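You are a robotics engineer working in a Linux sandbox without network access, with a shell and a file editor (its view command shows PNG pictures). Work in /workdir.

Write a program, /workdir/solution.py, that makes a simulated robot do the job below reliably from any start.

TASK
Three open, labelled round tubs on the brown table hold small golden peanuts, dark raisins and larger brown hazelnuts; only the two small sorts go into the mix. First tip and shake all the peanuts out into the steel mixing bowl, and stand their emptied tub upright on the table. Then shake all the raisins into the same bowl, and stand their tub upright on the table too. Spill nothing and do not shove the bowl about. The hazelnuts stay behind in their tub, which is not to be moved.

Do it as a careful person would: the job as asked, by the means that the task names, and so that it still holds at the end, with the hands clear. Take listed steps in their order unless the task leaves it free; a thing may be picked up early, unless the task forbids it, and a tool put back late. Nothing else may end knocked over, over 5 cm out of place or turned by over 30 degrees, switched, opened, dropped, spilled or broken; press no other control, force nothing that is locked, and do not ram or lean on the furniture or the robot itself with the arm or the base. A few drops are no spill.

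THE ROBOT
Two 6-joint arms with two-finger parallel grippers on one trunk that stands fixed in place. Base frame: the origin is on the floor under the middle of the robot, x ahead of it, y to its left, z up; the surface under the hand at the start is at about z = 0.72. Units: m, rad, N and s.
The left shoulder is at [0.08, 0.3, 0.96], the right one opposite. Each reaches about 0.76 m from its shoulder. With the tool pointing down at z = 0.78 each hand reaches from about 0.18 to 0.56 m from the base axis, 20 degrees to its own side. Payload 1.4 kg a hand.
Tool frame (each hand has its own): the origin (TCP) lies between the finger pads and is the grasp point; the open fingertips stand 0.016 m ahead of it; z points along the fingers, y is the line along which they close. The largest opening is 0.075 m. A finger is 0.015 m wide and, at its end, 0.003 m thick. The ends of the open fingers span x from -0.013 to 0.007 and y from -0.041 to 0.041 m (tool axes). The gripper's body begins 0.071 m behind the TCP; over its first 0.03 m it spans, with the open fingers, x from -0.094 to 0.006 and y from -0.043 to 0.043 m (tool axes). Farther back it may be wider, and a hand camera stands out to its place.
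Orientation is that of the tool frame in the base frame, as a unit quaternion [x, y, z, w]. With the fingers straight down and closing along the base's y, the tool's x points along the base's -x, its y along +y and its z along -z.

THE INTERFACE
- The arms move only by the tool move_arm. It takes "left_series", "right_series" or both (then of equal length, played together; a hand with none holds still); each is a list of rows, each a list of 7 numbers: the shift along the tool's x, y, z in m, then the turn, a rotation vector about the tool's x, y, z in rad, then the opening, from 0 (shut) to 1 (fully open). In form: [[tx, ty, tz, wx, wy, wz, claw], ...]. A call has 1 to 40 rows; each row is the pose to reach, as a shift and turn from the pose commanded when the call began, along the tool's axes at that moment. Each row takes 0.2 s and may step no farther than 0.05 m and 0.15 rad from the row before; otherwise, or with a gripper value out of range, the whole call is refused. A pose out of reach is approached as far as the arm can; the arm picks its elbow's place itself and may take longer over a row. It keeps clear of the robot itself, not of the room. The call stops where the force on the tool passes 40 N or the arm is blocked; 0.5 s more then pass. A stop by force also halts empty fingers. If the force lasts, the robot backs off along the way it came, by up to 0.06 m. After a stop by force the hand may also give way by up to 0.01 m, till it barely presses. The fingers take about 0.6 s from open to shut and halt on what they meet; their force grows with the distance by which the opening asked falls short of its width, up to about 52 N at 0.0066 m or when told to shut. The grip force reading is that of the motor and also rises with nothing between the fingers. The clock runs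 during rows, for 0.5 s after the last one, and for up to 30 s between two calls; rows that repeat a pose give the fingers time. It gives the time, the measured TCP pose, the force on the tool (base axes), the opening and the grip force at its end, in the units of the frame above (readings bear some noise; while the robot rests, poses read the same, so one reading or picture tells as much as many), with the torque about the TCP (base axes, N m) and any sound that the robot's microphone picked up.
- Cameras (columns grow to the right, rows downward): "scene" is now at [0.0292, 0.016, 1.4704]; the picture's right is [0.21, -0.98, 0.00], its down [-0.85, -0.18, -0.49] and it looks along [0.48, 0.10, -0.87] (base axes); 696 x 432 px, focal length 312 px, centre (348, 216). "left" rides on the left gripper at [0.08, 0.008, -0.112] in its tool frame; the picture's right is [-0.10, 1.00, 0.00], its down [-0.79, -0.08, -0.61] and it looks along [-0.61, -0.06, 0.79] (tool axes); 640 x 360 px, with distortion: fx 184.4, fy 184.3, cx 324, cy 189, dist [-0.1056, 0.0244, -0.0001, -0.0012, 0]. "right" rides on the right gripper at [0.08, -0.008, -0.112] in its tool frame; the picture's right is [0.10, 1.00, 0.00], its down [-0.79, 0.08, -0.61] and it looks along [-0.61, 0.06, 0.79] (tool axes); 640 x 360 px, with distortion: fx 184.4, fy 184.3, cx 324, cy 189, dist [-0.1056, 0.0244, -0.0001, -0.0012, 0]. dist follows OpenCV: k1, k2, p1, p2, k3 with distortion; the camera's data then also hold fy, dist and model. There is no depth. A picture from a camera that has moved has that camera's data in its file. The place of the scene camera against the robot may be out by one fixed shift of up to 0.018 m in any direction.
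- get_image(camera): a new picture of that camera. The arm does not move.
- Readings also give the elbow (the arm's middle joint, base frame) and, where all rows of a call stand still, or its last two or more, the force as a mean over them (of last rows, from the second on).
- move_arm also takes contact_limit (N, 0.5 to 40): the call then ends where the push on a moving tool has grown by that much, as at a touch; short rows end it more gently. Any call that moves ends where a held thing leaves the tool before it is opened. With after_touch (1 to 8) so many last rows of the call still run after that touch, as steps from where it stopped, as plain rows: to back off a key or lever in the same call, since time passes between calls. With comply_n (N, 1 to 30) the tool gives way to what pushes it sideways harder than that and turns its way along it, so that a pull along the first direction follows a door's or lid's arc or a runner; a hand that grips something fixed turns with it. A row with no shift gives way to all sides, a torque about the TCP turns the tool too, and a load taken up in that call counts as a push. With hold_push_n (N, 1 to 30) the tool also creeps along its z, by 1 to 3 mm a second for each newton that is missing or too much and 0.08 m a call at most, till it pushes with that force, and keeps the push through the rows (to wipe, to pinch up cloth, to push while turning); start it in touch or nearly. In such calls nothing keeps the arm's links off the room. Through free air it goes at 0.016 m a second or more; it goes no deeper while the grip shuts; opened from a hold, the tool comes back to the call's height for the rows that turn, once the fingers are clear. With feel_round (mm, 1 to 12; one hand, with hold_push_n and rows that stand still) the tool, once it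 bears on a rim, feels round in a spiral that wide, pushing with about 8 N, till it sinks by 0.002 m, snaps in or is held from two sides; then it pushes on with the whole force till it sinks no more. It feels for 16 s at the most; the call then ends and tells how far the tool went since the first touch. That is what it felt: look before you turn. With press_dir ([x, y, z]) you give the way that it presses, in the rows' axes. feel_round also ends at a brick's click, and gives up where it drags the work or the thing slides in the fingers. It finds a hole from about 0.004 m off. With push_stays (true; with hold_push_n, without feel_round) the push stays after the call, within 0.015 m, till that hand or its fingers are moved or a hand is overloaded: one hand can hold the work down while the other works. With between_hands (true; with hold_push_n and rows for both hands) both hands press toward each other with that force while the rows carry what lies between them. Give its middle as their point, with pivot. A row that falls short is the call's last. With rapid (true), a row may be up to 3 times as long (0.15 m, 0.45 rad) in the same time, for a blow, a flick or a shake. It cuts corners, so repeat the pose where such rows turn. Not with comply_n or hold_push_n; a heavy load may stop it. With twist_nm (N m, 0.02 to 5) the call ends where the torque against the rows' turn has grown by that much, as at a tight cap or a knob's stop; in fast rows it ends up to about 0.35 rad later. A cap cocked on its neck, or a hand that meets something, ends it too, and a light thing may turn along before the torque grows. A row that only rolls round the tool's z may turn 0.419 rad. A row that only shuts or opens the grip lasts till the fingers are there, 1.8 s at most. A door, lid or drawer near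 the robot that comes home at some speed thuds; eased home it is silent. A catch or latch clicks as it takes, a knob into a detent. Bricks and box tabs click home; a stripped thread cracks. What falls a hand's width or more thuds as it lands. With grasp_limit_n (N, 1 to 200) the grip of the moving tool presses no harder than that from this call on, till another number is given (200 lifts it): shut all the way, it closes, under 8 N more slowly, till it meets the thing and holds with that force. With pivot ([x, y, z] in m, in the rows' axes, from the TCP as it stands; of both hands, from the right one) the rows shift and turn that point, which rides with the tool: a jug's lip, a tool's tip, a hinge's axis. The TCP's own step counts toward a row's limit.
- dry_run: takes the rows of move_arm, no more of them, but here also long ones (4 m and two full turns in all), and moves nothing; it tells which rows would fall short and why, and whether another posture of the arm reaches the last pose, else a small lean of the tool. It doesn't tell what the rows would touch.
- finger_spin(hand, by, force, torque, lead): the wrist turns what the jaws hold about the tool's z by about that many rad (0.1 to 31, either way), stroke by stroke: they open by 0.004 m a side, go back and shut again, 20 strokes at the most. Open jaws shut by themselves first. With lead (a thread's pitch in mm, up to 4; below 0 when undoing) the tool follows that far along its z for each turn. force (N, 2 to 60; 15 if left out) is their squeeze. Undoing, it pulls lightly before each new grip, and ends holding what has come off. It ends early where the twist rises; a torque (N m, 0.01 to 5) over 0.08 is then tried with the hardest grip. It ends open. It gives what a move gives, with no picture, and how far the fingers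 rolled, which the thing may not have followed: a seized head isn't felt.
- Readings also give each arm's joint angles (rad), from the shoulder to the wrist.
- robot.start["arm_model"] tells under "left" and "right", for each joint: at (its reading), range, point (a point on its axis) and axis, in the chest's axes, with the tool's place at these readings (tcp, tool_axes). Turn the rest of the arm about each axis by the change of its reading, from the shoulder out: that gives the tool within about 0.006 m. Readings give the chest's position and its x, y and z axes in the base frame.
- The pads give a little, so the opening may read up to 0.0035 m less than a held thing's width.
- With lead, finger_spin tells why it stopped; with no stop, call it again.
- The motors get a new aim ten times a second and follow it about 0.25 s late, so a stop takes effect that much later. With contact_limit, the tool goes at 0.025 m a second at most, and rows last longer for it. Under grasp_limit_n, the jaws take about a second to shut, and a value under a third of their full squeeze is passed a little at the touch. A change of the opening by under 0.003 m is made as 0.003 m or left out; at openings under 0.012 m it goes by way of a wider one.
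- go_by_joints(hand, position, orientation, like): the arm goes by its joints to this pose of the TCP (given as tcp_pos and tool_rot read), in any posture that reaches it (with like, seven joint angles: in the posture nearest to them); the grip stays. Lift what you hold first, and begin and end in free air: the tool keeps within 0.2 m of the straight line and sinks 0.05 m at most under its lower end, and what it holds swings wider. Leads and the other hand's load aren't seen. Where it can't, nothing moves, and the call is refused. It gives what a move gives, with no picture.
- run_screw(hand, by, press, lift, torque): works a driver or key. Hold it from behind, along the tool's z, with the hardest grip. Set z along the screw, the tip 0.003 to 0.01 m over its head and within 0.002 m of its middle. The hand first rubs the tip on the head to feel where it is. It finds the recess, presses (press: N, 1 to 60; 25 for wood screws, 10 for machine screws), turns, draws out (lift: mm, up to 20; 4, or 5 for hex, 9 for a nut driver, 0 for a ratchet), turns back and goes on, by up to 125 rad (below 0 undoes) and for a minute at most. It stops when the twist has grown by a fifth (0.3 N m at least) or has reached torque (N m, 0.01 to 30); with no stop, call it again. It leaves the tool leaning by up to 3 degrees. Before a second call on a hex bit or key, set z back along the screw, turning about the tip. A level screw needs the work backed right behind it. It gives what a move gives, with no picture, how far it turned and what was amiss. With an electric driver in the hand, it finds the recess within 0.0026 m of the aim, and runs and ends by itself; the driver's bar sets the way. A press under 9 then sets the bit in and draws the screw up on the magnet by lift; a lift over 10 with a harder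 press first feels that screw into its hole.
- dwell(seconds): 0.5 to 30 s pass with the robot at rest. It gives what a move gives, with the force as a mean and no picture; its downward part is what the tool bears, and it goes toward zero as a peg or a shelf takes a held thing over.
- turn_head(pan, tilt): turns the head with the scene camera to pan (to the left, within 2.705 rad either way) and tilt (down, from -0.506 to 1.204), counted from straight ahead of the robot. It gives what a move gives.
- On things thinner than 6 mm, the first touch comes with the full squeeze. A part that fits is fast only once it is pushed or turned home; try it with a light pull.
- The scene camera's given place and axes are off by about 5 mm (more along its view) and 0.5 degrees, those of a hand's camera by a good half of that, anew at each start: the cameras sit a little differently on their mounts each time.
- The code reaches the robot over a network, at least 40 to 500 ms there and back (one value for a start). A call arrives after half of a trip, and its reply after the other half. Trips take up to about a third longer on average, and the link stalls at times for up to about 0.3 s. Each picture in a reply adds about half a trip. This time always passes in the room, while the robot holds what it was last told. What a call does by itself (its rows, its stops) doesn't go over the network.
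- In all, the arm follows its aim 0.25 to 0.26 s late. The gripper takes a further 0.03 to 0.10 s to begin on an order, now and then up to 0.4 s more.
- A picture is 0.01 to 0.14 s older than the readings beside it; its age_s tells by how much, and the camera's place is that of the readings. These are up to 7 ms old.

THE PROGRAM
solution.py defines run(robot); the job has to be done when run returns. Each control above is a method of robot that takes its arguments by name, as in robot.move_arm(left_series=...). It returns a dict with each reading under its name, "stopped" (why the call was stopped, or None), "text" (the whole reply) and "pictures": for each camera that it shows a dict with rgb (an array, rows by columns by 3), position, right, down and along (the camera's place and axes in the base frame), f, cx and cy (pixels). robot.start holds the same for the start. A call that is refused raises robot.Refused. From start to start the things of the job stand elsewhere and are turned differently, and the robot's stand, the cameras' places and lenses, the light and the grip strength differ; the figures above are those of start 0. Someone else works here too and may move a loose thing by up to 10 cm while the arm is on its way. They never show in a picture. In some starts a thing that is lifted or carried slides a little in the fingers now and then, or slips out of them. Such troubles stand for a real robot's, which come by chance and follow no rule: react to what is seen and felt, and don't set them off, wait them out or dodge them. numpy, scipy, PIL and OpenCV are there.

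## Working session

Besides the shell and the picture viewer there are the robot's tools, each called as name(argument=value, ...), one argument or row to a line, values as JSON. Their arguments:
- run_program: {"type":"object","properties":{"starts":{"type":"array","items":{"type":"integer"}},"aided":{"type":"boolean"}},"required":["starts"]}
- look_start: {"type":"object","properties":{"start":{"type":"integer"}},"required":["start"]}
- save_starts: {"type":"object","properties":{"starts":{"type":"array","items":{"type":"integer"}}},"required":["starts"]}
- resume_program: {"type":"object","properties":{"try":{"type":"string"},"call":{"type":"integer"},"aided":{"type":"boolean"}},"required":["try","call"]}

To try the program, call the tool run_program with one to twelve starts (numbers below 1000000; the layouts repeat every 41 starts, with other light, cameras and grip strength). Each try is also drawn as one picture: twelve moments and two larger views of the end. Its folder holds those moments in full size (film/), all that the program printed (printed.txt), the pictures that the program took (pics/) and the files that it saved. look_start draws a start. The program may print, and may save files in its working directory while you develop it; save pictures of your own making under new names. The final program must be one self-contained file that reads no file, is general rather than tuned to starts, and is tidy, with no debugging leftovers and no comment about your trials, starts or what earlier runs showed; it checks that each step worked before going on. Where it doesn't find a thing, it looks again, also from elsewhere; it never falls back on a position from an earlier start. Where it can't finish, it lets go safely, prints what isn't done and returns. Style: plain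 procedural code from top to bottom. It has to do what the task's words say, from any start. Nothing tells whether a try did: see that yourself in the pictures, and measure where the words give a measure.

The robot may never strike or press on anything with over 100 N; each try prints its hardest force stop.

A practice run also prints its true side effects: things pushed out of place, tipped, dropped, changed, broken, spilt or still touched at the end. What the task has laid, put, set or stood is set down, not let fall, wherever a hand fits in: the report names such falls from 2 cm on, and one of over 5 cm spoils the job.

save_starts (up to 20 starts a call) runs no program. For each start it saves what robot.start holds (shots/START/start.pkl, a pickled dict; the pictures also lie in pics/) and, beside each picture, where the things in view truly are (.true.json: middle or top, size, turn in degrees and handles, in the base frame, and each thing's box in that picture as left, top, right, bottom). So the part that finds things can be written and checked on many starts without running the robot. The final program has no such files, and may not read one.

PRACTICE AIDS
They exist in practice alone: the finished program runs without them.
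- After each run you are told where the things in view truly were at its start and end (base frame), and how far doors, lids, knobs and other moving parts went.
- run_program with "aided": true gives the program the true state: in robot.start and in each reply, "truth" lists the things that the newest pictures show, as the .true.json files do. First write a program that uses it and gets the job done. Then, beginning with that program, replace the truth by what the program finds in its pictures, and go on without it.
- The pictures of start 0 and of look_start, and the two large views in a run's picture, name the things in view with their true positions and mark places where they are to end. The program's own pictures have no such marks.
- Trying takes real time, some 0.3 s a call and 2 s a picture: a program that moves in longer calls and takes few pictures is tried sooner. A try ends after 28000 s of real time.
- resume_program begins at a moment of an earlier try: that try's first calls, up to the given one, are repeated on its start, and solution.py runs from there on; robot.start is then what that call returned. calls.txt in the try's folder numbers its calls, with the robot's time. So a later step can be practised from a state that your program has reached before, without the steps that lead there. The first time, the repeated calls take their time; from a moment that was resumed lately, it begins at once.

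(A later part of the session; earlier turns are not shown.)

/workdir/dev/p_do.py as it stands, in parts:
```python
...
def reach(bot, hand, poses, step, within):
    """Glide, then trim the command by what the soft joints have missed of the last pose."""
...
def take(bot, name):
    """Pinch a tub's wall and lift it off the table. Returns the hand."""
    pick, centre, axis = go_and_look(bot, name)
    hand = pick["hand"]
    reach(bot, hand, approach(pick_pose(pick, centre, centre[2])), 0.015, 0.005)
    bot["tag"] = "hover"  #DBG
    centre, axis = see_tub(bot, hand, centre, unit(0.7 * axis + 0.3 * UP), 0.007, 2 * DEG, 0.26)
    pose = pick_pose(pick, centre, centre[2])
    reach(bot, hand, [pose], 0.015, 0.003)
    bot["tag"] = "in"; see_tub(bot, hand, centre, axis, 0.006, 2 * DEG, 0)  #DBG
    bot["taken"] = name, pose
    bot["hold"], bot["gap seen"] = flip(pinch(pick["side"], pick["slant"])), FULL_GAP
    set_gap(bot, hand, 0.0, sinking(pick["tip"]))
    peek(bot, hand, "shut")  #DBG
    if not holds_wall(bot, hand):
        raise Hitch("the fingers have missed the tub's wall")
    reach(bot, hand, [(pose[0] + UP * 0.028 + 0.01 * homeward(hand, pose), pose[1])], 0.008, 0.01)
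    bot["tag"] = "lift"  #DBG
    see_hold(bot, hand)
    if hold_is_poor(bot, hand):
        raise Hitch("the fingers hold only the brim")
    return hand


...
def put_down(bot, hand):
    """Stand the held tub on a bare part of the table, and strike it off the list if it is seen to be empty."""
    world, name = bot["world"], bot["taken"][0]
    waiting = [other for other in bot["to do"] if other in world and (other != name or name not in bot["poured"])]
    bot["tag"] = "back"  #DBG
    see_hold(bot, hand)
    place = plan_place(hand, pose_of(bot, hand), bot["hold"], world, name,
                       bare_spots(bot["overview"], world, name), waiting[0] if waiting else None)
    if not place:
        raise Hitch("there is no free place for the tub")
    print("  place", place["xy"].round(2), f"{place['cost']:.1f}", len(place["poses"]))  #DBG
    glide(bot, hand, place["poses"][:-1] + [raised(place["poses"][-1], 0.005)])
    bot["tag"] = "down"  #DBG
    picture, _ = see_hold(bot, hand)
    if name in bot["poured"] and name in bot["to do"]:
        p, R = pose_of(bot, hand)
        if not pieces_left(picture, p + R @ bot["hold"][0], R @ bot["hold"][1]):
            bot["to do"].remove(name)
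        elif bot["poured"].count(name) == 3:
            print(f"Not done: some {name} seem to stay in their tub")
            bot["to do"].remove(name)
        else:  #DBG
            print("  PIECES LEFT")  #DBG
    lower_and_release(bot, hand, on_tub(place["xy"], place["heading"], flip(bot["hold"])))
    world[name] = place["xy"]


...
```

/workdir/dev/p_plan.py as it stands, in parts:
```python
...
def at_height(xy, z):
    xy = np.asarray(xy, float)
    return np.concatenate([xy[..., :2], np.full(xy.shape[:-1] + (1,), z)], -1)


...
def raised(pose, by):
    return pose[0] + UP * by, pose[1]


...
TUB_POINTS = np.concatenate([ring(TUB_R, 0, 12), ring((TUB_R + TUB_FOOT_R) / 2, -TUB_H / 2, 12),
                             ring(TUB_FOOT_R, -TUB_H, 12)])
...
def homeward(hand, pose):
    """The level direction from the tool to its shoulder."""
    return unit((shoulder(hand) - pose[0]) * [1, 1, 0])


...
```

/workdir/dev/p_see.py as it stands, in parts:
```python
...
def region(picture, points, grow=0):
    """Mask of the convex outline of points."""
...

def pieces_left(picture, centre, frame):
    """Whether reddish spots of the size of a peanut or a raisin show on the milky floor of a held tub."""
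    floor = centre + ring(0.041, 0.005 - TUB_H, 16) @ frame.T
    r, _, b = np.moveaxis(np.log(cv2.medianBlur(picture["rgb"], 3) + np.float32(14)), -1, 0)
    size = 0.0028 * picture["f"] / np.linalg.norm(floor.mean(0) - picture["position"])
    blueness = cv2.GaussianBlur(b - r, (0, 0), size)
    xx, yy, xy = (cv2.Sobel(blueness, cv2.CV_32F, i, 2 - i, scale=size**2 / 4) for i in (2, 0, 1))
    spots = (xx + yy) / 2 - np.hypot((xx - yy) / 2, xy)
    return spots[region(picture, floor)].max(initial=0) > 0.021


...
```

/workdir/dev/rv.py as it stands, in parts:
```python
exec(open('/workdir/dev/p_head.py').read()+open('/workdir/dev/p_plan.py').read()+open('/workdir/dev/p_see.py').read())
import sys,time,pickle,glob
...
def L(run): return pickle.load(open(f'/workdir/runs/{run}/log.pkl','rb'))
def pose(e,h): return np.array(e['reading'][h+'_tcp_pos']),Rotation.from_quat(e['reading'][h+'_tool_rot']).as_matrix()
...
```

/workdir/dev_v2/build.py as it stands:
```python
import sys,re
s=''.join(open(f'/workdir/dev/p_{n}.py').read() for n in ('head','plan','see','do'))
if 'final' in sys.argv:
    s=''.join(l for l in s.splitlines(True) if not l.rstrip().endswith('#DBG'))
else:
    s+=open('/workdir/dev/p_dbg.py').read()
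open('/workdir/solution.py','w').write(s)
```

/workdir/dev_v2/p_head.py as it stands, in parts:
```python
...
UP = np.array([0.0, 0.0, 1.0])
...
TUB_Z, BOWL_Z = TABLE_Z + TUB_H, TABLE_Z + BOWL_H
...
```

View /workdir/dev/m1.png

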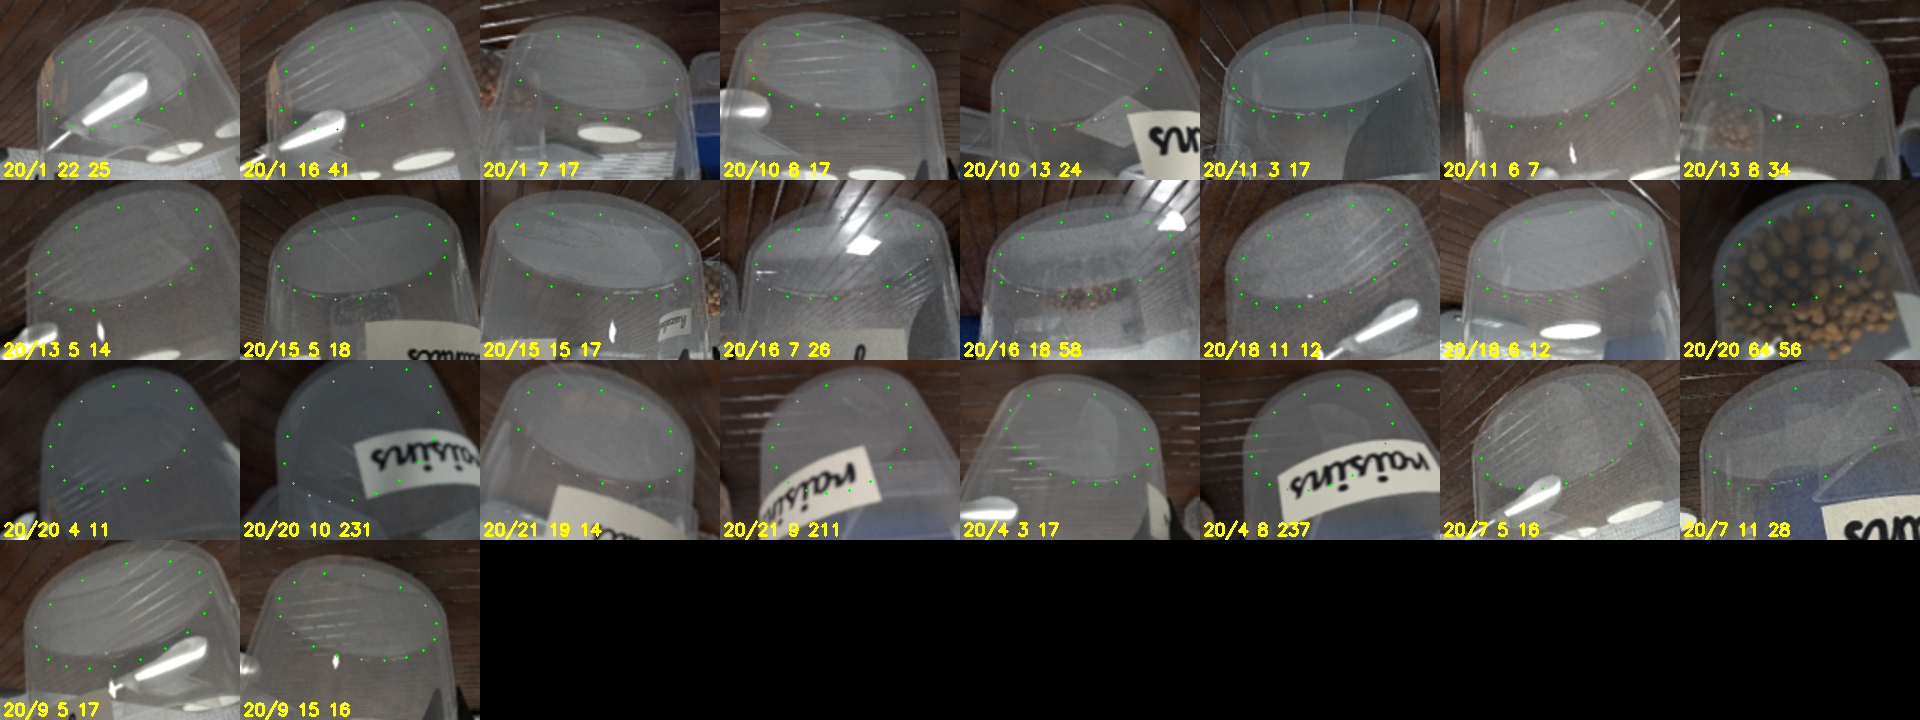

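View /workdir/dev/m0.png

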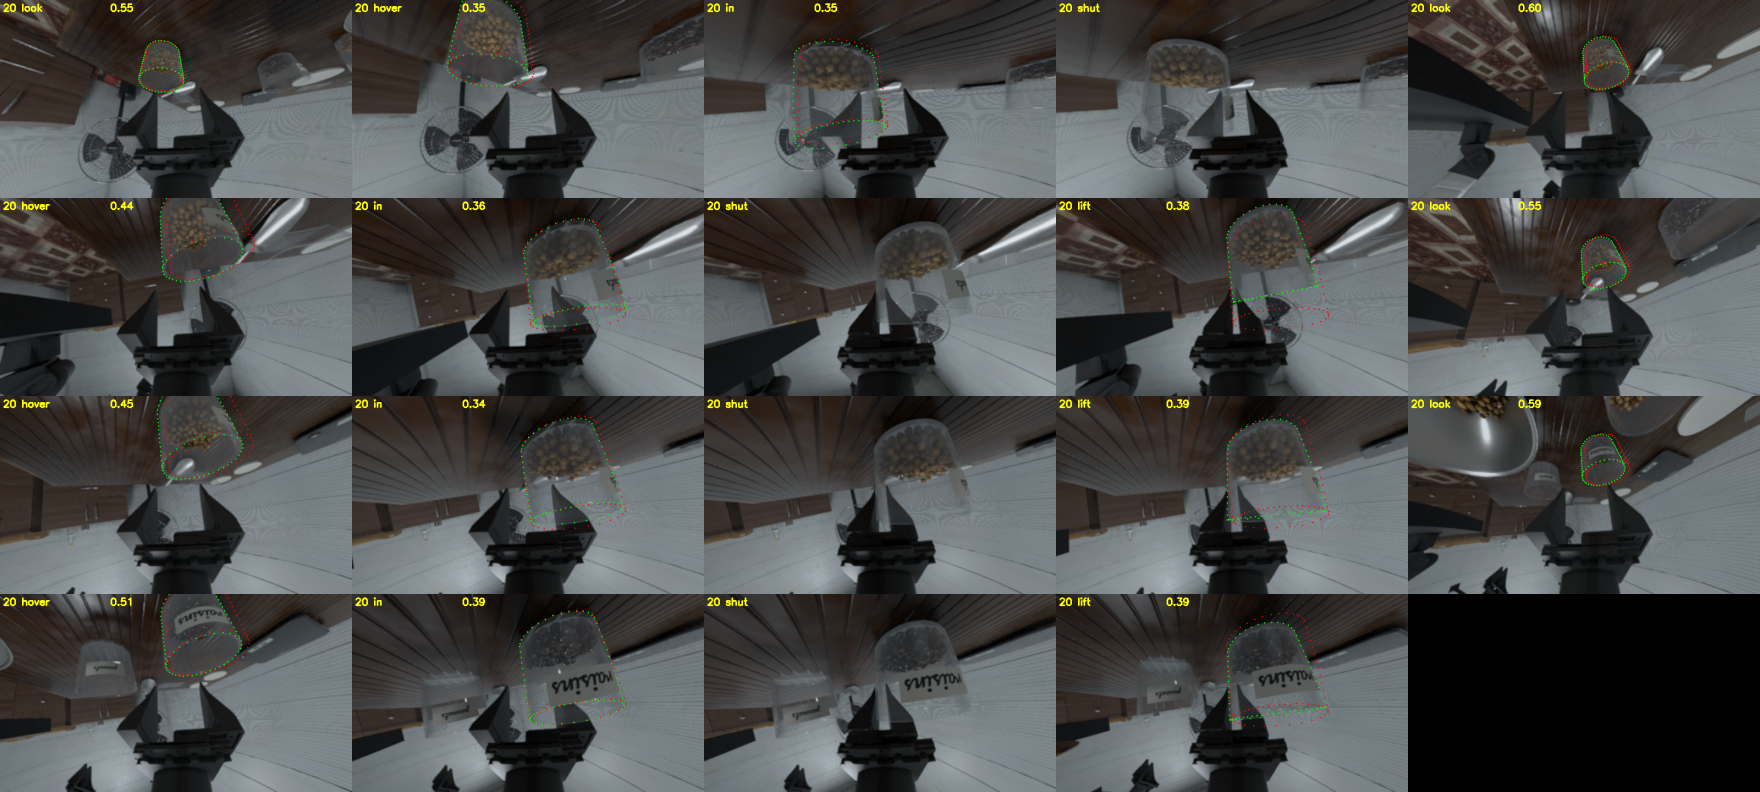

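```bash
cd /workdir && python3 - <<'EOF'
p='dev/p_see.py'; s=open(p).read()
s=s.replace('''def pieces_left(picture, centre, frame):
    """Whether reddish spots of the size of a peanut or a raisin show on the milky floor of a held tub."""''','''def pieces_left(picture, centre, frame, name):
    """Whether golden or reddish spots of the size of a peanut or a raisin show on the milky floor of a held tub."""''')
s=s.replace('''.max(initial=0) > 0.021''','''.max(initial=0) > (0.04 if name == "peanuts" else 0.021)''')
open(p,'w').write(s)
p='dev/p_do.py'; s=open(p).read()
s=s.replace('''R @ bot["hold"][1]):
            bot["to do"]''','''R @ bot["hold"][1], name):
            bot["to do"]''')
open(p,'w').write(s)
EOF
python3 dev/build.py && grep -n "pieces_left" solution.py
```

```text
650:def pieces_left(picture, centre, frame, name):
1053:        if not pieces_left(picture, p + R @ bot["hold"][0], R @ bot["hold"][1], name):
```

run_program(
  starts=[0,22,23,25,27,28,30,43,47,58,65,70],
  aided=true,
)

```text
start 0: the program ran to its end; ended at 404 s after 250 calls; force stops 0; side effects: none; picture: runs/021_start0/film.png
truly, at the start (base frame, m): tub of peanuts middle [0.568, -0.066, 0.764], turned -114.0 degrees; steel mixing bowl middle [0.479, 0.178, 0.77], turned 1.0 degrees; brown table top [0.728, 0.33, 0.72], turned -90.0 degrees; tub of raisins middle [0.76, 0.052, 0.764], turned -73.0 degrees; tub of hazelnuts middle [0.681, 0.27, 0.764], turned -90.0 degrees; flour scoop middle [0.671, -0.25, 0.736], turned -90.0 degrees; clear tub middle [0.7, 0.539, 0.747], turned -90.0 degrees; clear tub middle [0.801, -0.28, 0.747], turned 0.0 degrees
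truly, at the end (base frame, m): tub of peanuts middle [0.518, -0.118, 0.764], turned -126.0 degrees; steel mixing bowl middle [0.478, 0.178, 0.77], turned 1.0 degrees; brown table top [0.728, 0.33, 0.72], turned -90.0 degrees; tub of raisins middle [0.561, 0.423, 0.764], turned -124.0 degrees
truly, parts that move: kitchen scale tare button slides from 0 (shut) to 2 (open) mm: -0 at the start, -0 to -0 on the way, -0 at the end; right box latch turns from 0 (shut) to 80 (open) degrees: 0 at the start, 0 to 0 on the way, 0 at the end; storage box handle turns from 0 (shut) to 180 (open) degrees: -0 at the start, -0 to -0 on the way, -0 at the end; left box latch turns from 0 (shut) to 80 (open) degrees: 0 at the start, 0 to 0 on the way, 0 at the end
peanuts left -1 slant 54 tip 0 heading 304 1.6
  place [ 0.51 -0.11] 7.7 3
raisins left 1 slant 54 tip 42 heading 36 4.9
  STOPPED 176.8 stopped in row 6 (left hand): the held thing left the tool; the comman
Starting over: the tub is not in the fingers
raisins left 1 slant 54 tip 42 heading 40 4.7
  place [0.57 0.43] 0.9 3
  PIECES LEFT
raisins left 1 slant 54 tip 0 heading 40 1.4
  place [0.56 0.43] 0.2 3

start 22: the program ran to its end; ended at 293 s after 151 calls; force stops 0; side effects: none; picture: runs/021_start22/film.png
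truly, at the start (base frame, m): tub of peanuts middle [0.703, 0.04, 0.764], turned -1.0 degrees; steel mixing bowl middle [0.488, 0.2, 0.77], turned 160.0 degrees; brown table top [0.778, 0.38, 0.72], turned -90.0 degrees; tub of raisins middle [0.727, 0.173, 0.764], turned -12.0 degrees; tub of hazelnuts middle [0.78, 0.393, 0.764], turned -90.0 degrees; flour scoop middle [0.77, -0.127, 0.736], turned -90.0 degrees
truly, at the end (base frame, m): tub of peanuts middle [0.578, 0.369, 0.764], turned 70.0 degrees; steel mixing bowl middle [0.468, 0.109, 0.77], turned 160.0 degrees; brown table top [0.778, 0.38, 0.72], turned -90.0 degrees; tub of raisins middle [0.694, 0.229, 0.764], turned 13.0 degrees
truly, parts that move: kitchen scale tare button slides from 0 (shut) to 2 (open) mm: -0 at the start, -0 to -0 on the way, -0 at the end; right box latch turns from 0 (shut) to 80 (open) degrees: 0 at the start, 0 to 0 on the way, 0 at the end; storage box handle turns from 0 (shut) to 180 (open) degrees: -0 at the start, -0 to -0 on the way, -0 at the end
  MOVED {'bowl': [-0.022, -0.092]}
Starting over: something has been moved
peanuts left -1 slant 54 tip 24 heading 288 3.0
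  STOPPED 64.7 stopped in row 14 (left hand): the held thing left the tool; the comma
  place [0.57 0.37] 3.1 3
raisins left -1 slant 54 tip 16 heading 308 2.1
  place [0.69 0.23] 0.7 3

start 23: the program ran to its end; ended at 217 s after 131 calls; force stops 0; side effects: none; picture: runs/021_start23/film.png
truly, at the start (base frame, m): tub of peanuts middle [0.546, -0.193, 0.764], turned -89.0 degrees; steel mixing bowl middle [0.398, 0.142, 0.77], turned -148.0 degrees; brown table top [0.678, 0.28, 0.72], turned -90.0 degrees; tub of raisins middle [0.669, 0.049, 0.764], turned -53.0 degrees; flour scoop middle [0.703, -0.3, 0.736], turned -90.0 degrees; clear tub middle [0.651, 0.489, 0.747], turned -90.0 degrees; tub of hazelnuts middle [0.713, 0.22, 0.764], turned -90.0 degrees; right box latch middle [0.801, 0.364, 0.835], turned to 0.0 degrees (shut 0.0, open 80.0)
truly, at the end (base frame, m): tub of peanuts middle [0.527, -0.322, 0.764], turned -29.0 degrees; steel mixing bowl middle [0.398, 0.142, 0.77], turned -148.0 degrees; brown table top [0.678, 0.28, 0.72], turned -90.0 degrees; tub of raisins middle [0.56, -0.017, 0.764], turned -14.0 degrees
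truly, parts that move: right box latch turns from 0 (shut) to 80 (open) degrees: 0 at the start, 0 to 0 on the way, 0 at the end; kitchen scale tare button slides from 0 (shut) to 2 (open) mm: -0 at the start, -0 to -0 on the way, -0 at the end
peanuts right 1 slant 54 tip 0 heading 20 1.7
  place [ 0.53 -0.31] 2.4 3
raisins left -1 slant 54 tip 8 heading 300 1.6
  place [ 0.56 -0.01] 0.6 3

start 25: the program ran to its end; ended at 240 s after 151 calls; force stops 0; side effects: none; picture: runs/021_start25/film.png
truly, at the start (base frame, m): tub of peanuts middle [0.611, -0.065, 0.764], turned -169.0 degrees; steel mixing bowl middle [0.397, 0.045, 0.77], turned 115.0 degrees; brown table top [0.678, 0.38, 0.72], turned -90.0 degrees; tub of raisins middle [0.745, 0.144, 0.764], turned -61.0 degrees; tub of hazelnuts middle [0.727, 0.32, 0.764], turned -90.0 degrees; flour scoop middle [0.717, -0.2, 0.736], turned -90.0 degrees; clear tub middle [0.651, 0.589, 0.747], turned -90.0 degrees; right box latch middle [0.801, 0.464, 0.835], turned to 0.0 degrees (shut 0.0, open 80.0)
truly, at the end (base frame, m): tub of peanuts middle [0.59, -0.091, 0.764], turned -144.0 degrees; steel mixing bowl middle [0.397, 0.045, 0.77], turned 116.0 degrees; brown table top [0.678, 0.38, 0.72], turned -90.0 degrees; tub of raisins middle [0.541, 0.272, 0.764], turned -11.0 degrees
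truly, parts that move: right box latch turns from 0 (shut) to 80 (open) degrees: 0 at the start, 0 to 0 on the way, 0 at the end; kitchen scale tare button slides from 0 (shut) to 2 (open) mm: -0 at the start, -0 to -0 on the way, -0 at the end
peanuts right -1 slant 54 tip 0 heading 0 1.5
  place [ 0.57 -0.1 ] 3.0 3
raisins left -1 slant 54 tip 30 heading 300 2.8
  place [0.54 0.28] 0.5 3

start 27: the program ran to its end; ended at 246 s after 140 calls; force stops 0; side effects: none; picture: runs/021_start27/film.png
truly, at the start (base frame, m): tub of peanuts middle [0.55, -0.125, 0.764], turned -45.0 degrees; steel mixing bowl middle [0.437, 0.215, 0.77], turned 65.0 degrees; brown table top [0.728, 0.33, 0.72], turned -90.0 degrees; tub of raisins middle [0.668, 0.126, 0.764], turned -133.0 degrees; tub of hazelnuts middle [0.687, 0.27, 0.764], turned -90.0 degrees; flour scoop middle [0.677, -0.25, 0.736], turned -90.0 degrees; clear tub middle [0.7, 0.539, 0.747], turned -90.0 degrees; clear tub middle [0.807, -0.28, 0.747], turned 0.0 degrees
truly, at the end (base frame, m): tub of peanuts middle [0.52, -0.036, 0.764], turned -40.0 degrees; steel mixing bowl middle [0.437, 0.215, 0.77], turned 66.0 degrees; brown table top [0.728, 0.33, 0.72], turned -90.0 degrees; tub of raisins middle [0.538, 0.484, 0.764], turned -47.0 degrees
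truly, parts that move: right box latch turns from 0 (shut) to 80 (open) degrees: 0 at the start, 0 to 0 on the way, 0 at the end; kitchen scale tare button slides from 0 (shut) to 2 (open) mm: -0 at the start, -0 to -0 on the way, -0 at the end; storage box handle turns from 0 (shut) to 180 (open) degrees: -0 at the start, -0 to -0 on the way, -0 at the end; left box latch turns from 0 (shut) to 80 (open) degrees: 0 at the start, 0 to 0 on the way, 0 at the end
peanuts left -1 slant 54 tip 8 heading 284 1.6
  place [ 0.51 -0.04] 2.6 3
raisins left -1 slant 54 tip 8 heading 288 1.9
  place [0.53 0.49] 0.9 3

start 28: the program ran to its end; ended at 221 s after 138 calls; force stops 0; side effects: none; picture: runs/021_start28/film.png
truly, at the start (base frame, m): tub of peanuts middle [0.578, -0.18, 0.764], turned 177.0 degrees; steel mixing bowl middle [0.432, 0.161, 0.77], turned -100.0 degrees; brown table top [0.728, 0.33, 0.72], turned -90.0 degrees; tub of raisins middle [0.694, 0.129, 0.764], turned -26.0 degrees; tub of hazelnuts middle [0.688, 0.27, 0.764], turned -90.0 degrees; flour scoop middle [0.678, -0.25, 0.736], turned -90.0 degrees; clear tub middle [0.7, 0.539, 0.747], turned -90.0 degrees; clear tub middle [0.808, -0.28, 0.747], turned 0.0 degrees
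truly, at the end (base frame, m): tub of peanuts middle [0.588, -0.177, 0.764], turned -150.0 degrees; steel mixing bowl middle [0.432, 0.161, 0.77], turned -100.0 degrees; brown table top [0.728, 0.33, 0.72], turned -90.0 degrees; tub of raisins middle [0.577, 0.42, 0.764], turned 36.0 degrees
truly, parts that move: right box latch turns from 0 (shut) to 80 (open) degrees: 0 at the start, 0 to 0 on the way, 0 at the end; kitchen scale tare button slides from 0 (shut) to 2 (open) mm: -0 at the start, -0 to -0 on the way, -0 at the end; storage box handle turns from 0 (shut) to 180 (open) degrees: -0 at the start, -0 to -0 on the way, -0 at the end; left box latch turns from 0 (shut) to 80 (open) degrees: 0 at the start, 0 to 0 on the way, 0 at the end
peanuts right 1 slant 54 tip 0 heading 40 2.6
  place [ 0.59 -0.17] 2.8 3
  survey scene 0.35 {'bow': [0.43, 0.17], 'rai': [0.7, 0.14], 'haz': [0.69, 0.28], 'pea': [0.59, -0.18]}
raisins left -1 slant 54 tip 16 heading 300 1.8
  place [0.57 0.43] 0.8 3

start 30: the program ran to its end; ended at 275 s after 157 calls; force stops 0; side effects: none; picture: runs/021_start30/film.png
truly, at the start (base frame, m): tub of peanuts middle [0.597, -0.061, 0.764], turned -90.0 degrees; steel mixing bowl middle [0.397, 0.091, 0.77], turned -24.0 degrees; brown table top [0.678, 0.38, 0.72], turned -90.0 degrees; tub of raisins middle [0.737, 0.023, 0.764], turned 95.0 degrees; tub of hazelnuts middle [0.68, 0.288, 0.764], turned -90.0 degrees; flour scoop middle [0.67, -0.232, 0.736], turned -90.0 degrees; clear tub middle [0.651, 0.589, 0.747], turned -90.0 degrees; clear tub middle [0.8, -0.262, 0.747], turned 0.0 degrees; right box latch middle [0.801, 0.464, 0.835], turned to 0.0 degrees (shut 0.0, open 80.0)
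truly, at the end (base frame, m): tub of peanuts middle [0.519, -0.161, 0.764], turned -24.0 degrees; steel mixing bowl middle [0.397, 0.091, 0.77], turned -24.0 degrees; brown table top [0.678, 0.38, 0.72], turned -90.0 degrees; tub of raisins middle [0.535, 0.365, 0.764], turned 172.0 degrees
truly, parts that move: right box latch turns from 0 (shut) to 80 (open) degrees: 0 at the start, 0 to 0 on the way, 0 at the end; kitchen scale tare button slides from 0 (shut) to 2 (open) mm: -0 at the start, -0 to -0 on the way, -0 at the end; storage box handle turns from 0 (shut) to 180 (open) degrees: -0 at the start, -0 to -0 on the way, -0 at the end
  error [-0.026 -0.004] now [0. 0.] shift [-0.026 -0.004]
Starting over: the tub is not where it was seen
peanuts right -1 slant 54 tip 0 heading 356 1.5
  place [ 0.51 -0.16] 4.9 3
raisins left -1 slant 54 tip 36 heading 284 4.0
  STOPPED 180.9 stopped in row 15 (left hand): the held thing left the tool; the comma
  STOPPED 182.2 stopped in row 1 (left hand): the held thing left the tool; the comman
  place [0.53 0.37] 1.1 3

start 43: the program ran to its end; ended at 270 s after 151 calls; force stops 0; side effects: none; picture: runs/021_start43/film.png
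truly, at the start (base frame, m): tub of peanuts middle [0.528, -0.075, 0.764], turned -15.0 degrees; steel mixing bowl middle [0.365, 0.217, 0.77], turned -37.0 degrees; brown table top [0.678, 0.33, 0.72], turned -90.0 degrees; tub of raisins middle [0.684, 0.132, 0.764], turned 147.0 degrees; tub of hazelnuts middle [0.68, 0.318, 0.764], turned -90.0 degrees; flour scoop middle [0.67, -0.202, 0.736], turned -90.0 degrees; clear tub middle [0.651, 0.539, 0.747], turned -90.0 degrees; right box latch middle [0.801, 0.414, 0.835], turned to 0.0 degrees (shut 0.0, open 80.0); clear tub middle [0.8, -0.232, 0.747], turned 0.0 degrees
truly, at the end (base frame, m): tub of peanuts middle [0.525, -0.062, 0.764], turned 7.0 degrees; steel mixing bowl middle [0.365, 0.217, 0.77], turned -37.0 degrees; tub of raisins middle [0.628, 0.089, 0.764], turned 131.0 degrees
truly, parts that move: right box latch turns from 0 (shut) to 80 (open) degrees: 0 at the start, 0 to 0 on the way, 0 at the end; kitchen scale tare button slides from 0 (shut) to 2 (open) mm: -0 at the start, -0 to -0 on the way, -0 at the end
  error [-0.034 -0.007] now [0.    0.002] shift [-0.034 -0.007]
Starting over: the tub is not where it was seen
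peanuts left -1 slant 54 tip 0 heading 296 1.4
  place [ 0.51 -0.05] 2.0 3
raisins left -1 slant 54 tip 8 heading 312 1.5
  place [0.62 0.1 ] 0.6 3

start 47: the program ran to its end; ended at 216 s after 137 calls; force stops 0; side effects: none; picture: runs/021_start47/film.png
truly, at the start (base frame, m): tub of peanuts middle [0.59, 0.011, 0.764], turned 109.0 degrees; steel mixing bowl middle [0.349, 0.203, 0.77], turned 170.0 degrees; brown table top [0.678, 0.33, 0.72], turned -90.0 degrees; tub of raisins middle [0.674, 0.205, 0.764], turned 85.0 degrees; tub of hazelnuts middle [0.68, 0.34, 0.764], turned -90.0 degrees; flour scoop middle [0.67, -0.18, 0.736], turned -90.0 degrees; clear tub middle [0.651, 0.539, 0.747], turned -90.0 degrees; right box latch middle [0.801, 0.414, 0.835], turned to 0.0 degrees (shut 0.0, open 80.0); clear tub middle [0.8, -0.21, 0.747], turned 0.0 degrees
truly, at the end (base frame, m): tub of peanuts middle [0.53, -0.071, 0.764], turned 69.0 degrees; steel mixing bowl middle [0.349, 0.203, 0.77], turned 170.0 degrees; brown table top [0.678, 0.33, 0.72], turned -90.0 degrees; tub of raisins middle [0.634, 0.123, 0.764], turned 105.0 degrees
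truly, parts that move: right box latch turns from 0 (shut) to 80 (open) degrees: 0 at the start, 0 to 0 on the way, 0 at the end; kitchen scale tare button slides from 0 (shut) to 2 (open) mm: -0 at the start, -0 to -0 on the way, -0 at the end; storage box handle turns from 0 (shut) to 180 (open) degrees: -0 at the start, -0 to -0 on the way, -0 at the end
peanuts left 1 slant 54 tip 0 heading 0 1.4
  place [ 0.53 -0.07] 1.9 3
raisins left -1 slant 54 tip 0 heading 320 1.5
  place [0.65 0.13] 0.7 3

start 58: the program ran to its end; ended at 227 s after 140 calls; force stops 0; side effects: none; picture: runs/021_start58/film.png
truly, at the start (base frame, m): tub of peanuts middle [0.511, -0.098, 0.764], turned 170.0 degrees; steel mixing bowl middle [0.383, 0.196, 0.77], turned 77.0 degrees; brown table top [0.678, 0.38, 0.72], turned -90.0 degrees; tub of raisins middle [0.646, 0.063, 0.764], turned 44.0 degrees; tub of hazelnuts middle [0.643, 0.32, 0.764], turned -90.0 degrees; flour scoop middle [0.633, -0.2, 0.736], turned -90.0 degrees; clear tub middle [0.763, -0.23, 0.747], turned 0.0 degrees; clear tub middle [0.651, 0.589, 0.747], turned -90.0 degrees; right box latch middle [0.801, 0.464, 0.835], turned to 0.0 degrees (shut 0.0, open 80.0)
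truly, at the end (base frame, m): tub of peanuts middle [0.508, -0.004, 0.764], turned -160.0 degrees; steel mixing bowl middle [0.383, 0.196, 0.77], turned 77.0 degrees; brown table top [0.678, 0.38, 0.72], turned -90.0 degrees; tub of raisins middle [0.505, 0.435, 0.764], turned 25.0 degrees
truly, parts that move: right box latch turns from 0 (shut) to 80 (open) degrees: 0 at the start, 0 to 0 on the way, 0 at the end; storage box handle turns from 0 (shut) to 180 (open) degrees: -0 at the start, -0 to -0 on the way, -0 at the end; left box latch turns from 0 (shut) to 80 (open) degrees: 0 at the start, 0 to 0 on the way, 0 at the end
peanuts left -1 slant 54 tip 0 heading 292 1.4
  place [ 0.5  -0.01] 2.8 3
raisins left 1 slant 54 tip 0 heading 356 1.6
  place [0.5  0.44] 0.9 3

start 65: the program ran to its end; ended at 341 s after 201 calls; force stops 0; side effects: none; picture: runs/021_start65/film.png
truly, at the start (base frame, m): tub of peanuts middle [0.777, 0.041, 0.764], turned -4.0 degrees; steel mixing bowl middle [0.491, 0.102, 0.77], turned 143.0 degrees; brown table top [0.778, 0.38, 0.72], turned -90.0 degrees; tub of raisins middle [0.766, 0.193, 0.764], turned -122.0 degrees; tub of hazelnuts middle [0.78, 0.377, 0.764], turned -90.0 degrees; flour scoop middle [0.77, -0.143, 0.736], turned -90.0 degrees
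truly, at the end (base frame, m): tub of peanuts middle [0.524, 0.379, 0.764], turned 53.0 degrees; steel mixing bowl middle [0.476, 0.101, 0.77], turned 145.0 degrees; brown table top [0.778, 0.38, 0.72], turned -90.0 degrees; tub of raisins middle [0.558, 0.597, 0.764], turned -55.0 degrees
truly, parts that move: right box latch turns from 0 (shut) to 80 (open) degrees: 0 at the start, 0 to 0 on the way, 0 at the end; storage box handle turns from 0 (shut) to 180 (open) degrees: -0 at the start, -0 to -0 on the way, -0 at the end; kitchen scale tare button slides from 0 (shut) to 2 (open) mm: -0 at the start, -0 to -0 on the way, -0 at the end; left box latch turns from 0 (shut) to 80 (open) degrees: 0 at the start, 0 to 0 on the way, 0 at the end
peanuts left 1 slant 32 tip 48 heading 52 14.5
Starting over: the fingers hold only the brim
  place [0.59 0.32] 2.2 3
peanuts left -1 slant 54 tip 0 heading 332 1.5
  place [0.53 0.38] 3.5 3
raisins left -1 slant 54 tip 30 heading 304 2.7
  place [0.56 0.59] 1.0 3

start 70: the program ran to its end; ended at 232 s after 139 calls; force stops 0; side effects: none; picture: runs/021_start70/film.png
truly, at the start (base frame, m): tub of peanuts middle [0.499, -0.092, 0.764], turned 46.0 degrees; steel mixing bowl middle [0.396, 0.237, 0.77], turned 170.0 degrees; brown table top [0.678, 0.33, 0.72], turned -90.0 degrees; tub of raisins middle [0.655, 0.183, 0.764], turned -46.0 degrees; tub of hazelnuts middle [0.68, 0.326, 0.764], turned -90.0 degrees; flour scoop middle [0.67, -0.194, 0.736], turned -90.0 degrees; clear tub middle [0.651, 0.539, 0.747], turned -90.0 degrees; right box latch middle [0.801, 0.414, 0.835], turned to 0.0 degrees (shut 0.0, open 80.0); clear tub middle [0.8, -0.224, 0.747], turned 0.0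 degrees
truly, at the end (base frame, m): tub of peanuts middle [0.492, -0.079, 0.764], turned 81.0 degrees; steel mixing bowl middle [0.396, 0.237, 0.77], turned 170.0 degrees; brown table top [0.678, 0.33, 0.72], turned -90.0 degrees; tub of raisins middle [0.643, 0.093, 0.764], turned -64.0 degrees
truly, parts that move: right box latch turns from 0 (shut) to 80 (open) degrees: 0 at the start, 0 to 0 on the way, 0 at the end; kitchen scale tare button slides from 0 (shut) to 2 (open) mm: -0 at the start, -0 to -0 on the way, -0 at the end; storage box handle turns from 0 (shut) to 180 (open) degrees: -0 at the start, -0 to -0 on the way, -0 at the end
peanuts left -1 slant 54 tip 0 heading 288 1.5
  place [ 0.5  -0.08] 2.3 3
raisins left 1 slant 54 tip 8 heading 48 1.5
  place [0.65 0.1 ] 0.5 3
```

```bash
cd /workdir && python3 dev/t_empty.py 021
```

```text
(no output)
```

View /workdir/dev/m0.png

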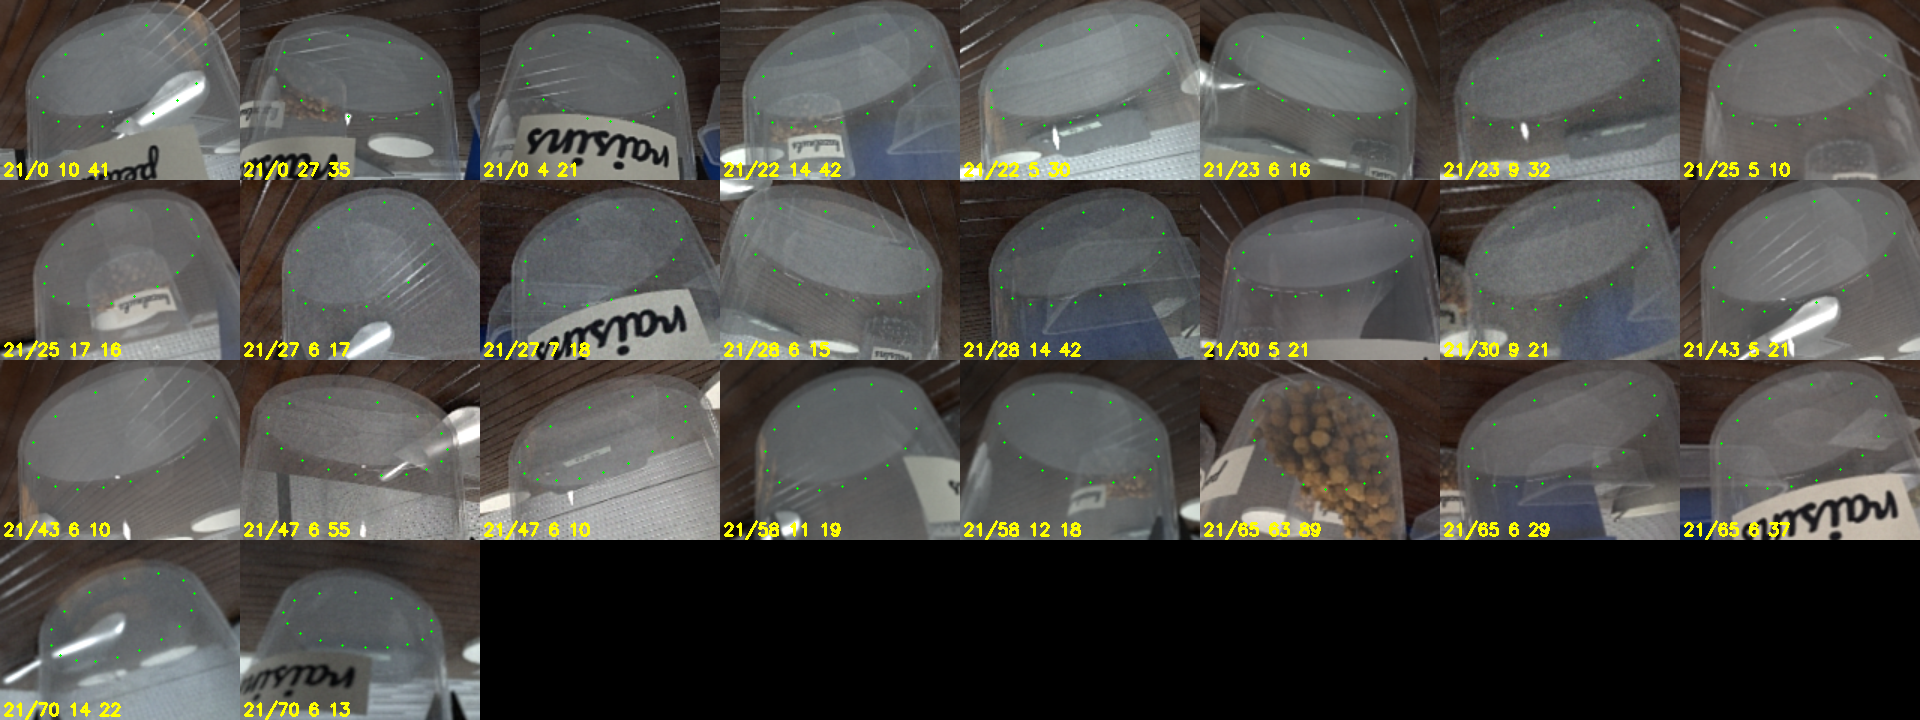

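```bash
cd /workdir && python3 - <<'EOF'
p='dev/p_see.py'; s=open(p).read()
s=s.replace('''def pieces_left(picture, centre, frame, name):''','''def pieces_left(picture, centre, frame, world, name):''')
s=s.replace('''    return spots[region(picture, floor)]''','''    for other in set(world) - {name, "bowl"}:
        # What lies in the other tubs shines through, but more faintly.
        spots[region(picture, at_height(world[other], TUB_Z) + TUB_POINTS, 8)] *= 0.6
    return spots[region(picture, floor)]''')
open(p,'w').write(s)
p='dev/p_do.py'; s=open(p).read()
s=s.replace('''R @ bot["hold"][1], name):''','''R @ bot["hold"][1], world, name):''')
open(p,'w').write(s)
EOF
python3 dev/rv.py 021_start65 | sed -n 5,42p | cut -c1-170;  python3 dev/rv.py 021_start65 look,hover,in,shut,lift,back hand 4 0.6
```

```text
  14.2 joints l dp[-5  2  2] dR[0 1 0] F[-6  2  0] gap 0.0749 0.1 
  15.9 move l dp[-5  2  0] dR[0 1 0] F[-6  3  0] gap 0.064 0.1 
       == look s0.55 inhand [ 16 -55 159] ax [-0.23 -0.63 -0.74] dguess [-34   7 -27] true pea tilt 0 z[0.72, 0.808] err [-13   3 -27] seen tilt 6 B[0.491 0.102]
  24.1 move l dp[-6 -1 -6] dR[0 2 0] F[ 1 -2  0] gap 0.064 0.1 
  25.5 settled l dp[-1 -3  1] dR[0 0 0] F[ 7 -2  0] gap 0.064 0.1 
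       == hover s0.52 inhand [ 29 -15  77] ax [-0.27 -0.78 -0.56] dguess [ 12   2 -10] true pea tilt 0 z[0.72, 0.808] err [  6   3 -27] seen tilt 6 B[0.491 0.102]
  29.7 move l dp[ 2 -2  5] dR[0 0 0] F[-7  3  3] gap 0.064 0.0 
  31.0 settled l dp[ 2 -2  5] dR[0 0 0] F[0 0 0] gap 0.064 0.1 
  32.0 move l dp[ 4 -3 12] dR[-1 -1  0] F[-2  0  2] gap 0.064 0.1 
  33.3 settled l dp[ 3 -1  6] dR[-1  0  0] F[-1 -1  2] gap 0.064 0.1 
  34.3 move l dp[ 3 -2 12] dR[-1 -1  0] F[0 1 1] gap 0.064 0.0 
  35.6 settled l dp[2 0 0] dR[-1 -1  0] F[-3  1  2] gap 0.064 0.0 
       == in s0.36 inhand [ 20 -57  29] ax [-0.28 -0.86 -0.43] dguess [ 2 -1 -5] true pea tilt 0 z[0.72, 0.808] err [ 15   0 -30] seen tilt 6 B[0.491 0.102]
  44.2 move l dp[ 3 -1 14] dR[ 0 -1  0] F[0 0 1] gap 0.0029 49.8 
       == shut true pea tilt 54 z[0.704, 0.877] B[0.489 0.102]
  46.3 move l dp[-11   4 -28] dR[1 3 0] F[-6  2 -3] gap 0.0026 50.4 
  47.6 settled l dp[-11   6 -40] dR[1 3 0] F[-2  0 -2] gap 0.0029 50.0 
  49.1 move l dp[-17   7 -46] dR[2 5 0] F[ 2  0 -5] gap 0.0029 50.2 
  50.5 settled l dp[ -7   3 -21] dR[2 5 0] F[ 2  0 -4] gap 0.0029 49.2 
  51.4 move l dp[-13   6 -33] dR[2 5 0] F[-1  1  0] gap 0.0029 49.8 
  52.6 settled l dp[ 4  0 -7] dR[2 5 0] F[ 9 -3 -4] gap 0.0029 49.6 
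       == lift s0.33 inhand [ -2 -47  -5] ax [-0.53 -0.05 -0.84] dguess [ 10  -7 -14] true pea tilt 48 z[0.725, 0.896] err [ 17  -2 -27] seen tilt 45 B[0.476 0.101]
       == back s0.35 inhand [ -4 -49  -4] ax [-0.55 -0.08 -0.83] dguess [1 2 0] true pea tilt 48 z[0.725, 0.896] err [ 18  -2 -27] seen tilt 43 B[0.476 0.101]
  71.6 move l dp[-10  -2  -4] dR[0 2 0] F[ 1 -2  0] gap 0.0026 49.5 
       == down s0.40 inhand [  0 -48  -6] ax [-0.49 -0.05 -0.87] dguess [-5 -2 -1] true pea tilt 4 z[0.789, 0.886] err [ -3  -1 -15] seen tilt 3 B[0.476 0.101]
  75.9 move l dp[-8 -2 -2] dR[0 2 0] F[1 0 0] gap 0.0029 50.2 
  77.0 move l dp[-8 -1 -2] dR[0 2 0] F[-1 -1  0] gap 0.0029 49.8 
       == lower true pea tilt 1 z[0.743, 0.834] B[0.476 0.101]
  78.6 move l dp[-7 -1 -2] dR[0 2 0] F[-1  0  1] gap 0.0029 49.9 
       == lower true pea tilt 1 z[0.738, 0.829] B[0.476 0.101]
  80.0 move l dp[-7  0 -1] dR[0 2 0] F[ 2 -1  0] gap 0.0029 49.9 
       == lower true pea tilt 1 z[0.733, 0.823] B[0.476 0.101]
  81.4 move l dp[-7  0 -2] dR[0 2 0] F[0 0 0] gap 0.0029 49.9 
       == lower true pea tilt 1 z[0.727, 0.817] B[0.476 0.101]
  82.9 move l dp[-7  0 -2] dR[0 2 0] F[0 0 0] gap 0.0029 49.8 
       == lower true pea tilt 1 z[0.72, 0.811] B[0.476 0.101]
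  84.3 move l dp[-5  0  2] dR[0 1 0] F[-2  0  2] gap 0.0029 50.1 
       == lower true pea tilt 0 z[0.72, 0.809] B[0.476 0.101]
```

View /workdir/runs/021_start65/film.png

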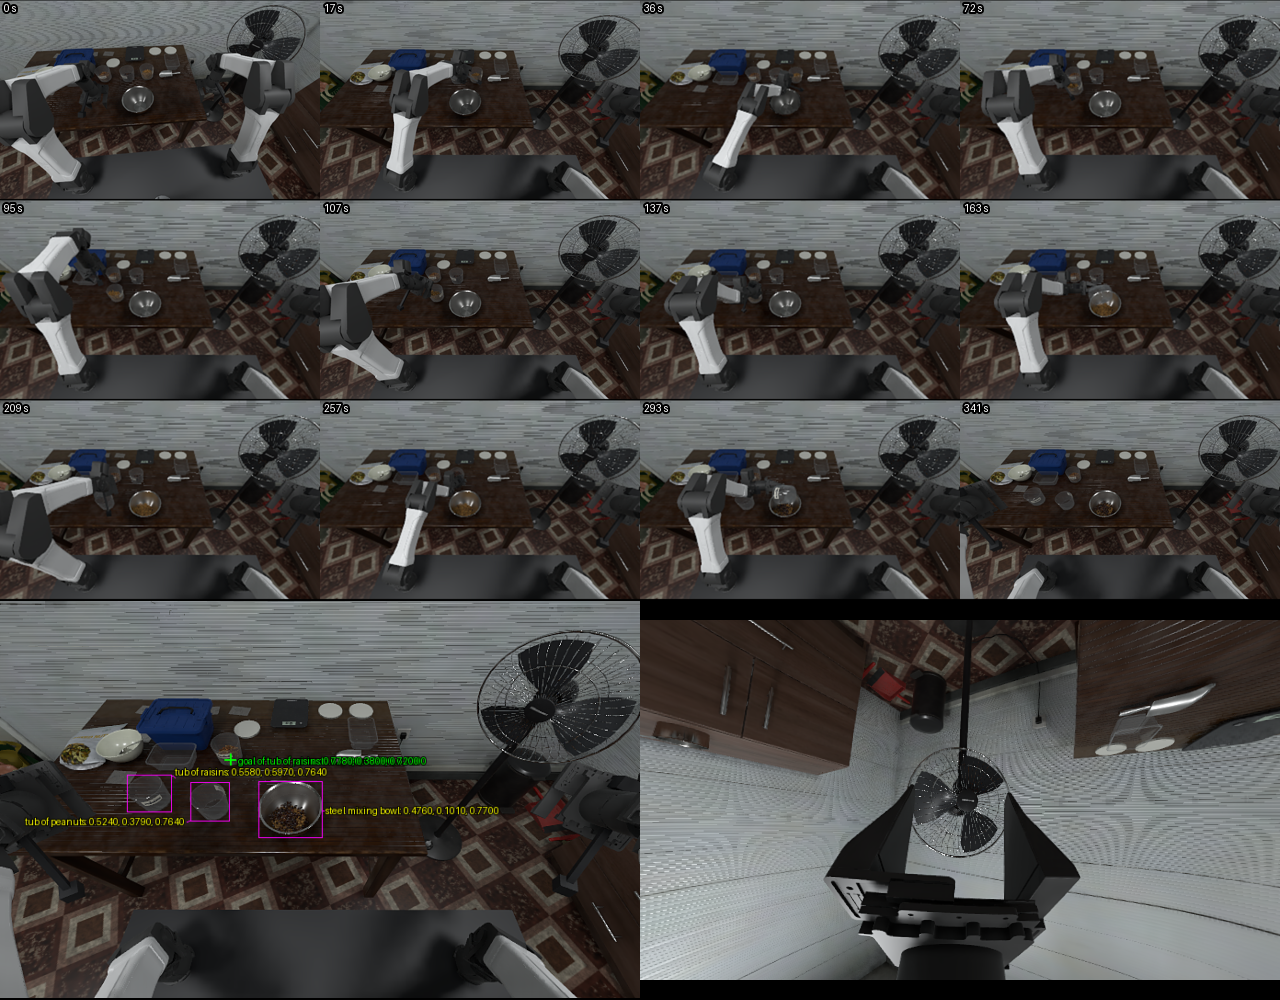

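```bash
cd /workdir && python3 - <<'EOF'
p='dev/p_do.py'; s=open(p).read()
s=s.replace('''    reach(bot, hand, [(pose[0] + UP * 0.028 + 0.01 * homeward(hand, pose), pose[1])], 0.008, 0.01)
''','''    # On its way up, and with a load, the hand hangs below its command.
    bot["trim"] = UP * 0.012
    reach(bot, hand, [raised(pose, 0.028)], 0.008, 0.01)
''')
open(p,'w').write(s)
EOF
python3 dev/build.py
cat > dev/t_bowlmove.py <<'EOF'
exec(open('/workdir/dev/rv.py').read().split("if __name__")[0])
for run in sorted(sum([glob.glob(f'/workdir/runs/{g}_*') for g in sys.argv[1].split(',')],[])):
    run=run.split('/')[-1];last={};o=[]
    for e in L(run):
        for t in e.get('truth') or []:
            n=t['name']
            if n.startswith('steel') or 'hazel' in n:
                c=np.array(t['centre'][:2])
                if n in last and np.linalg.norm(c-last[n])>.0025:o.append(f"{n[:8]} {e['tag']}@{e['reading']['t']:.0f} {((c-last[n])*1000).round()}")
                last[n]=c
    if o:print(run,o)
EOF
python3 dev/t_bowlmove.py 016,020,021
```

```text
016_start24 ['steel mi shut@37 [-16.  -1.]', 'steel mi lift@46 [-11.  -1.]']
016_start26 ['steel mi lift@47 [-4. -4.]']
021_start22 ['steel mi watch@19 [-20. -91.]']
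021_start65 ['steel mi lift@54 [-13.  -1.]']
```

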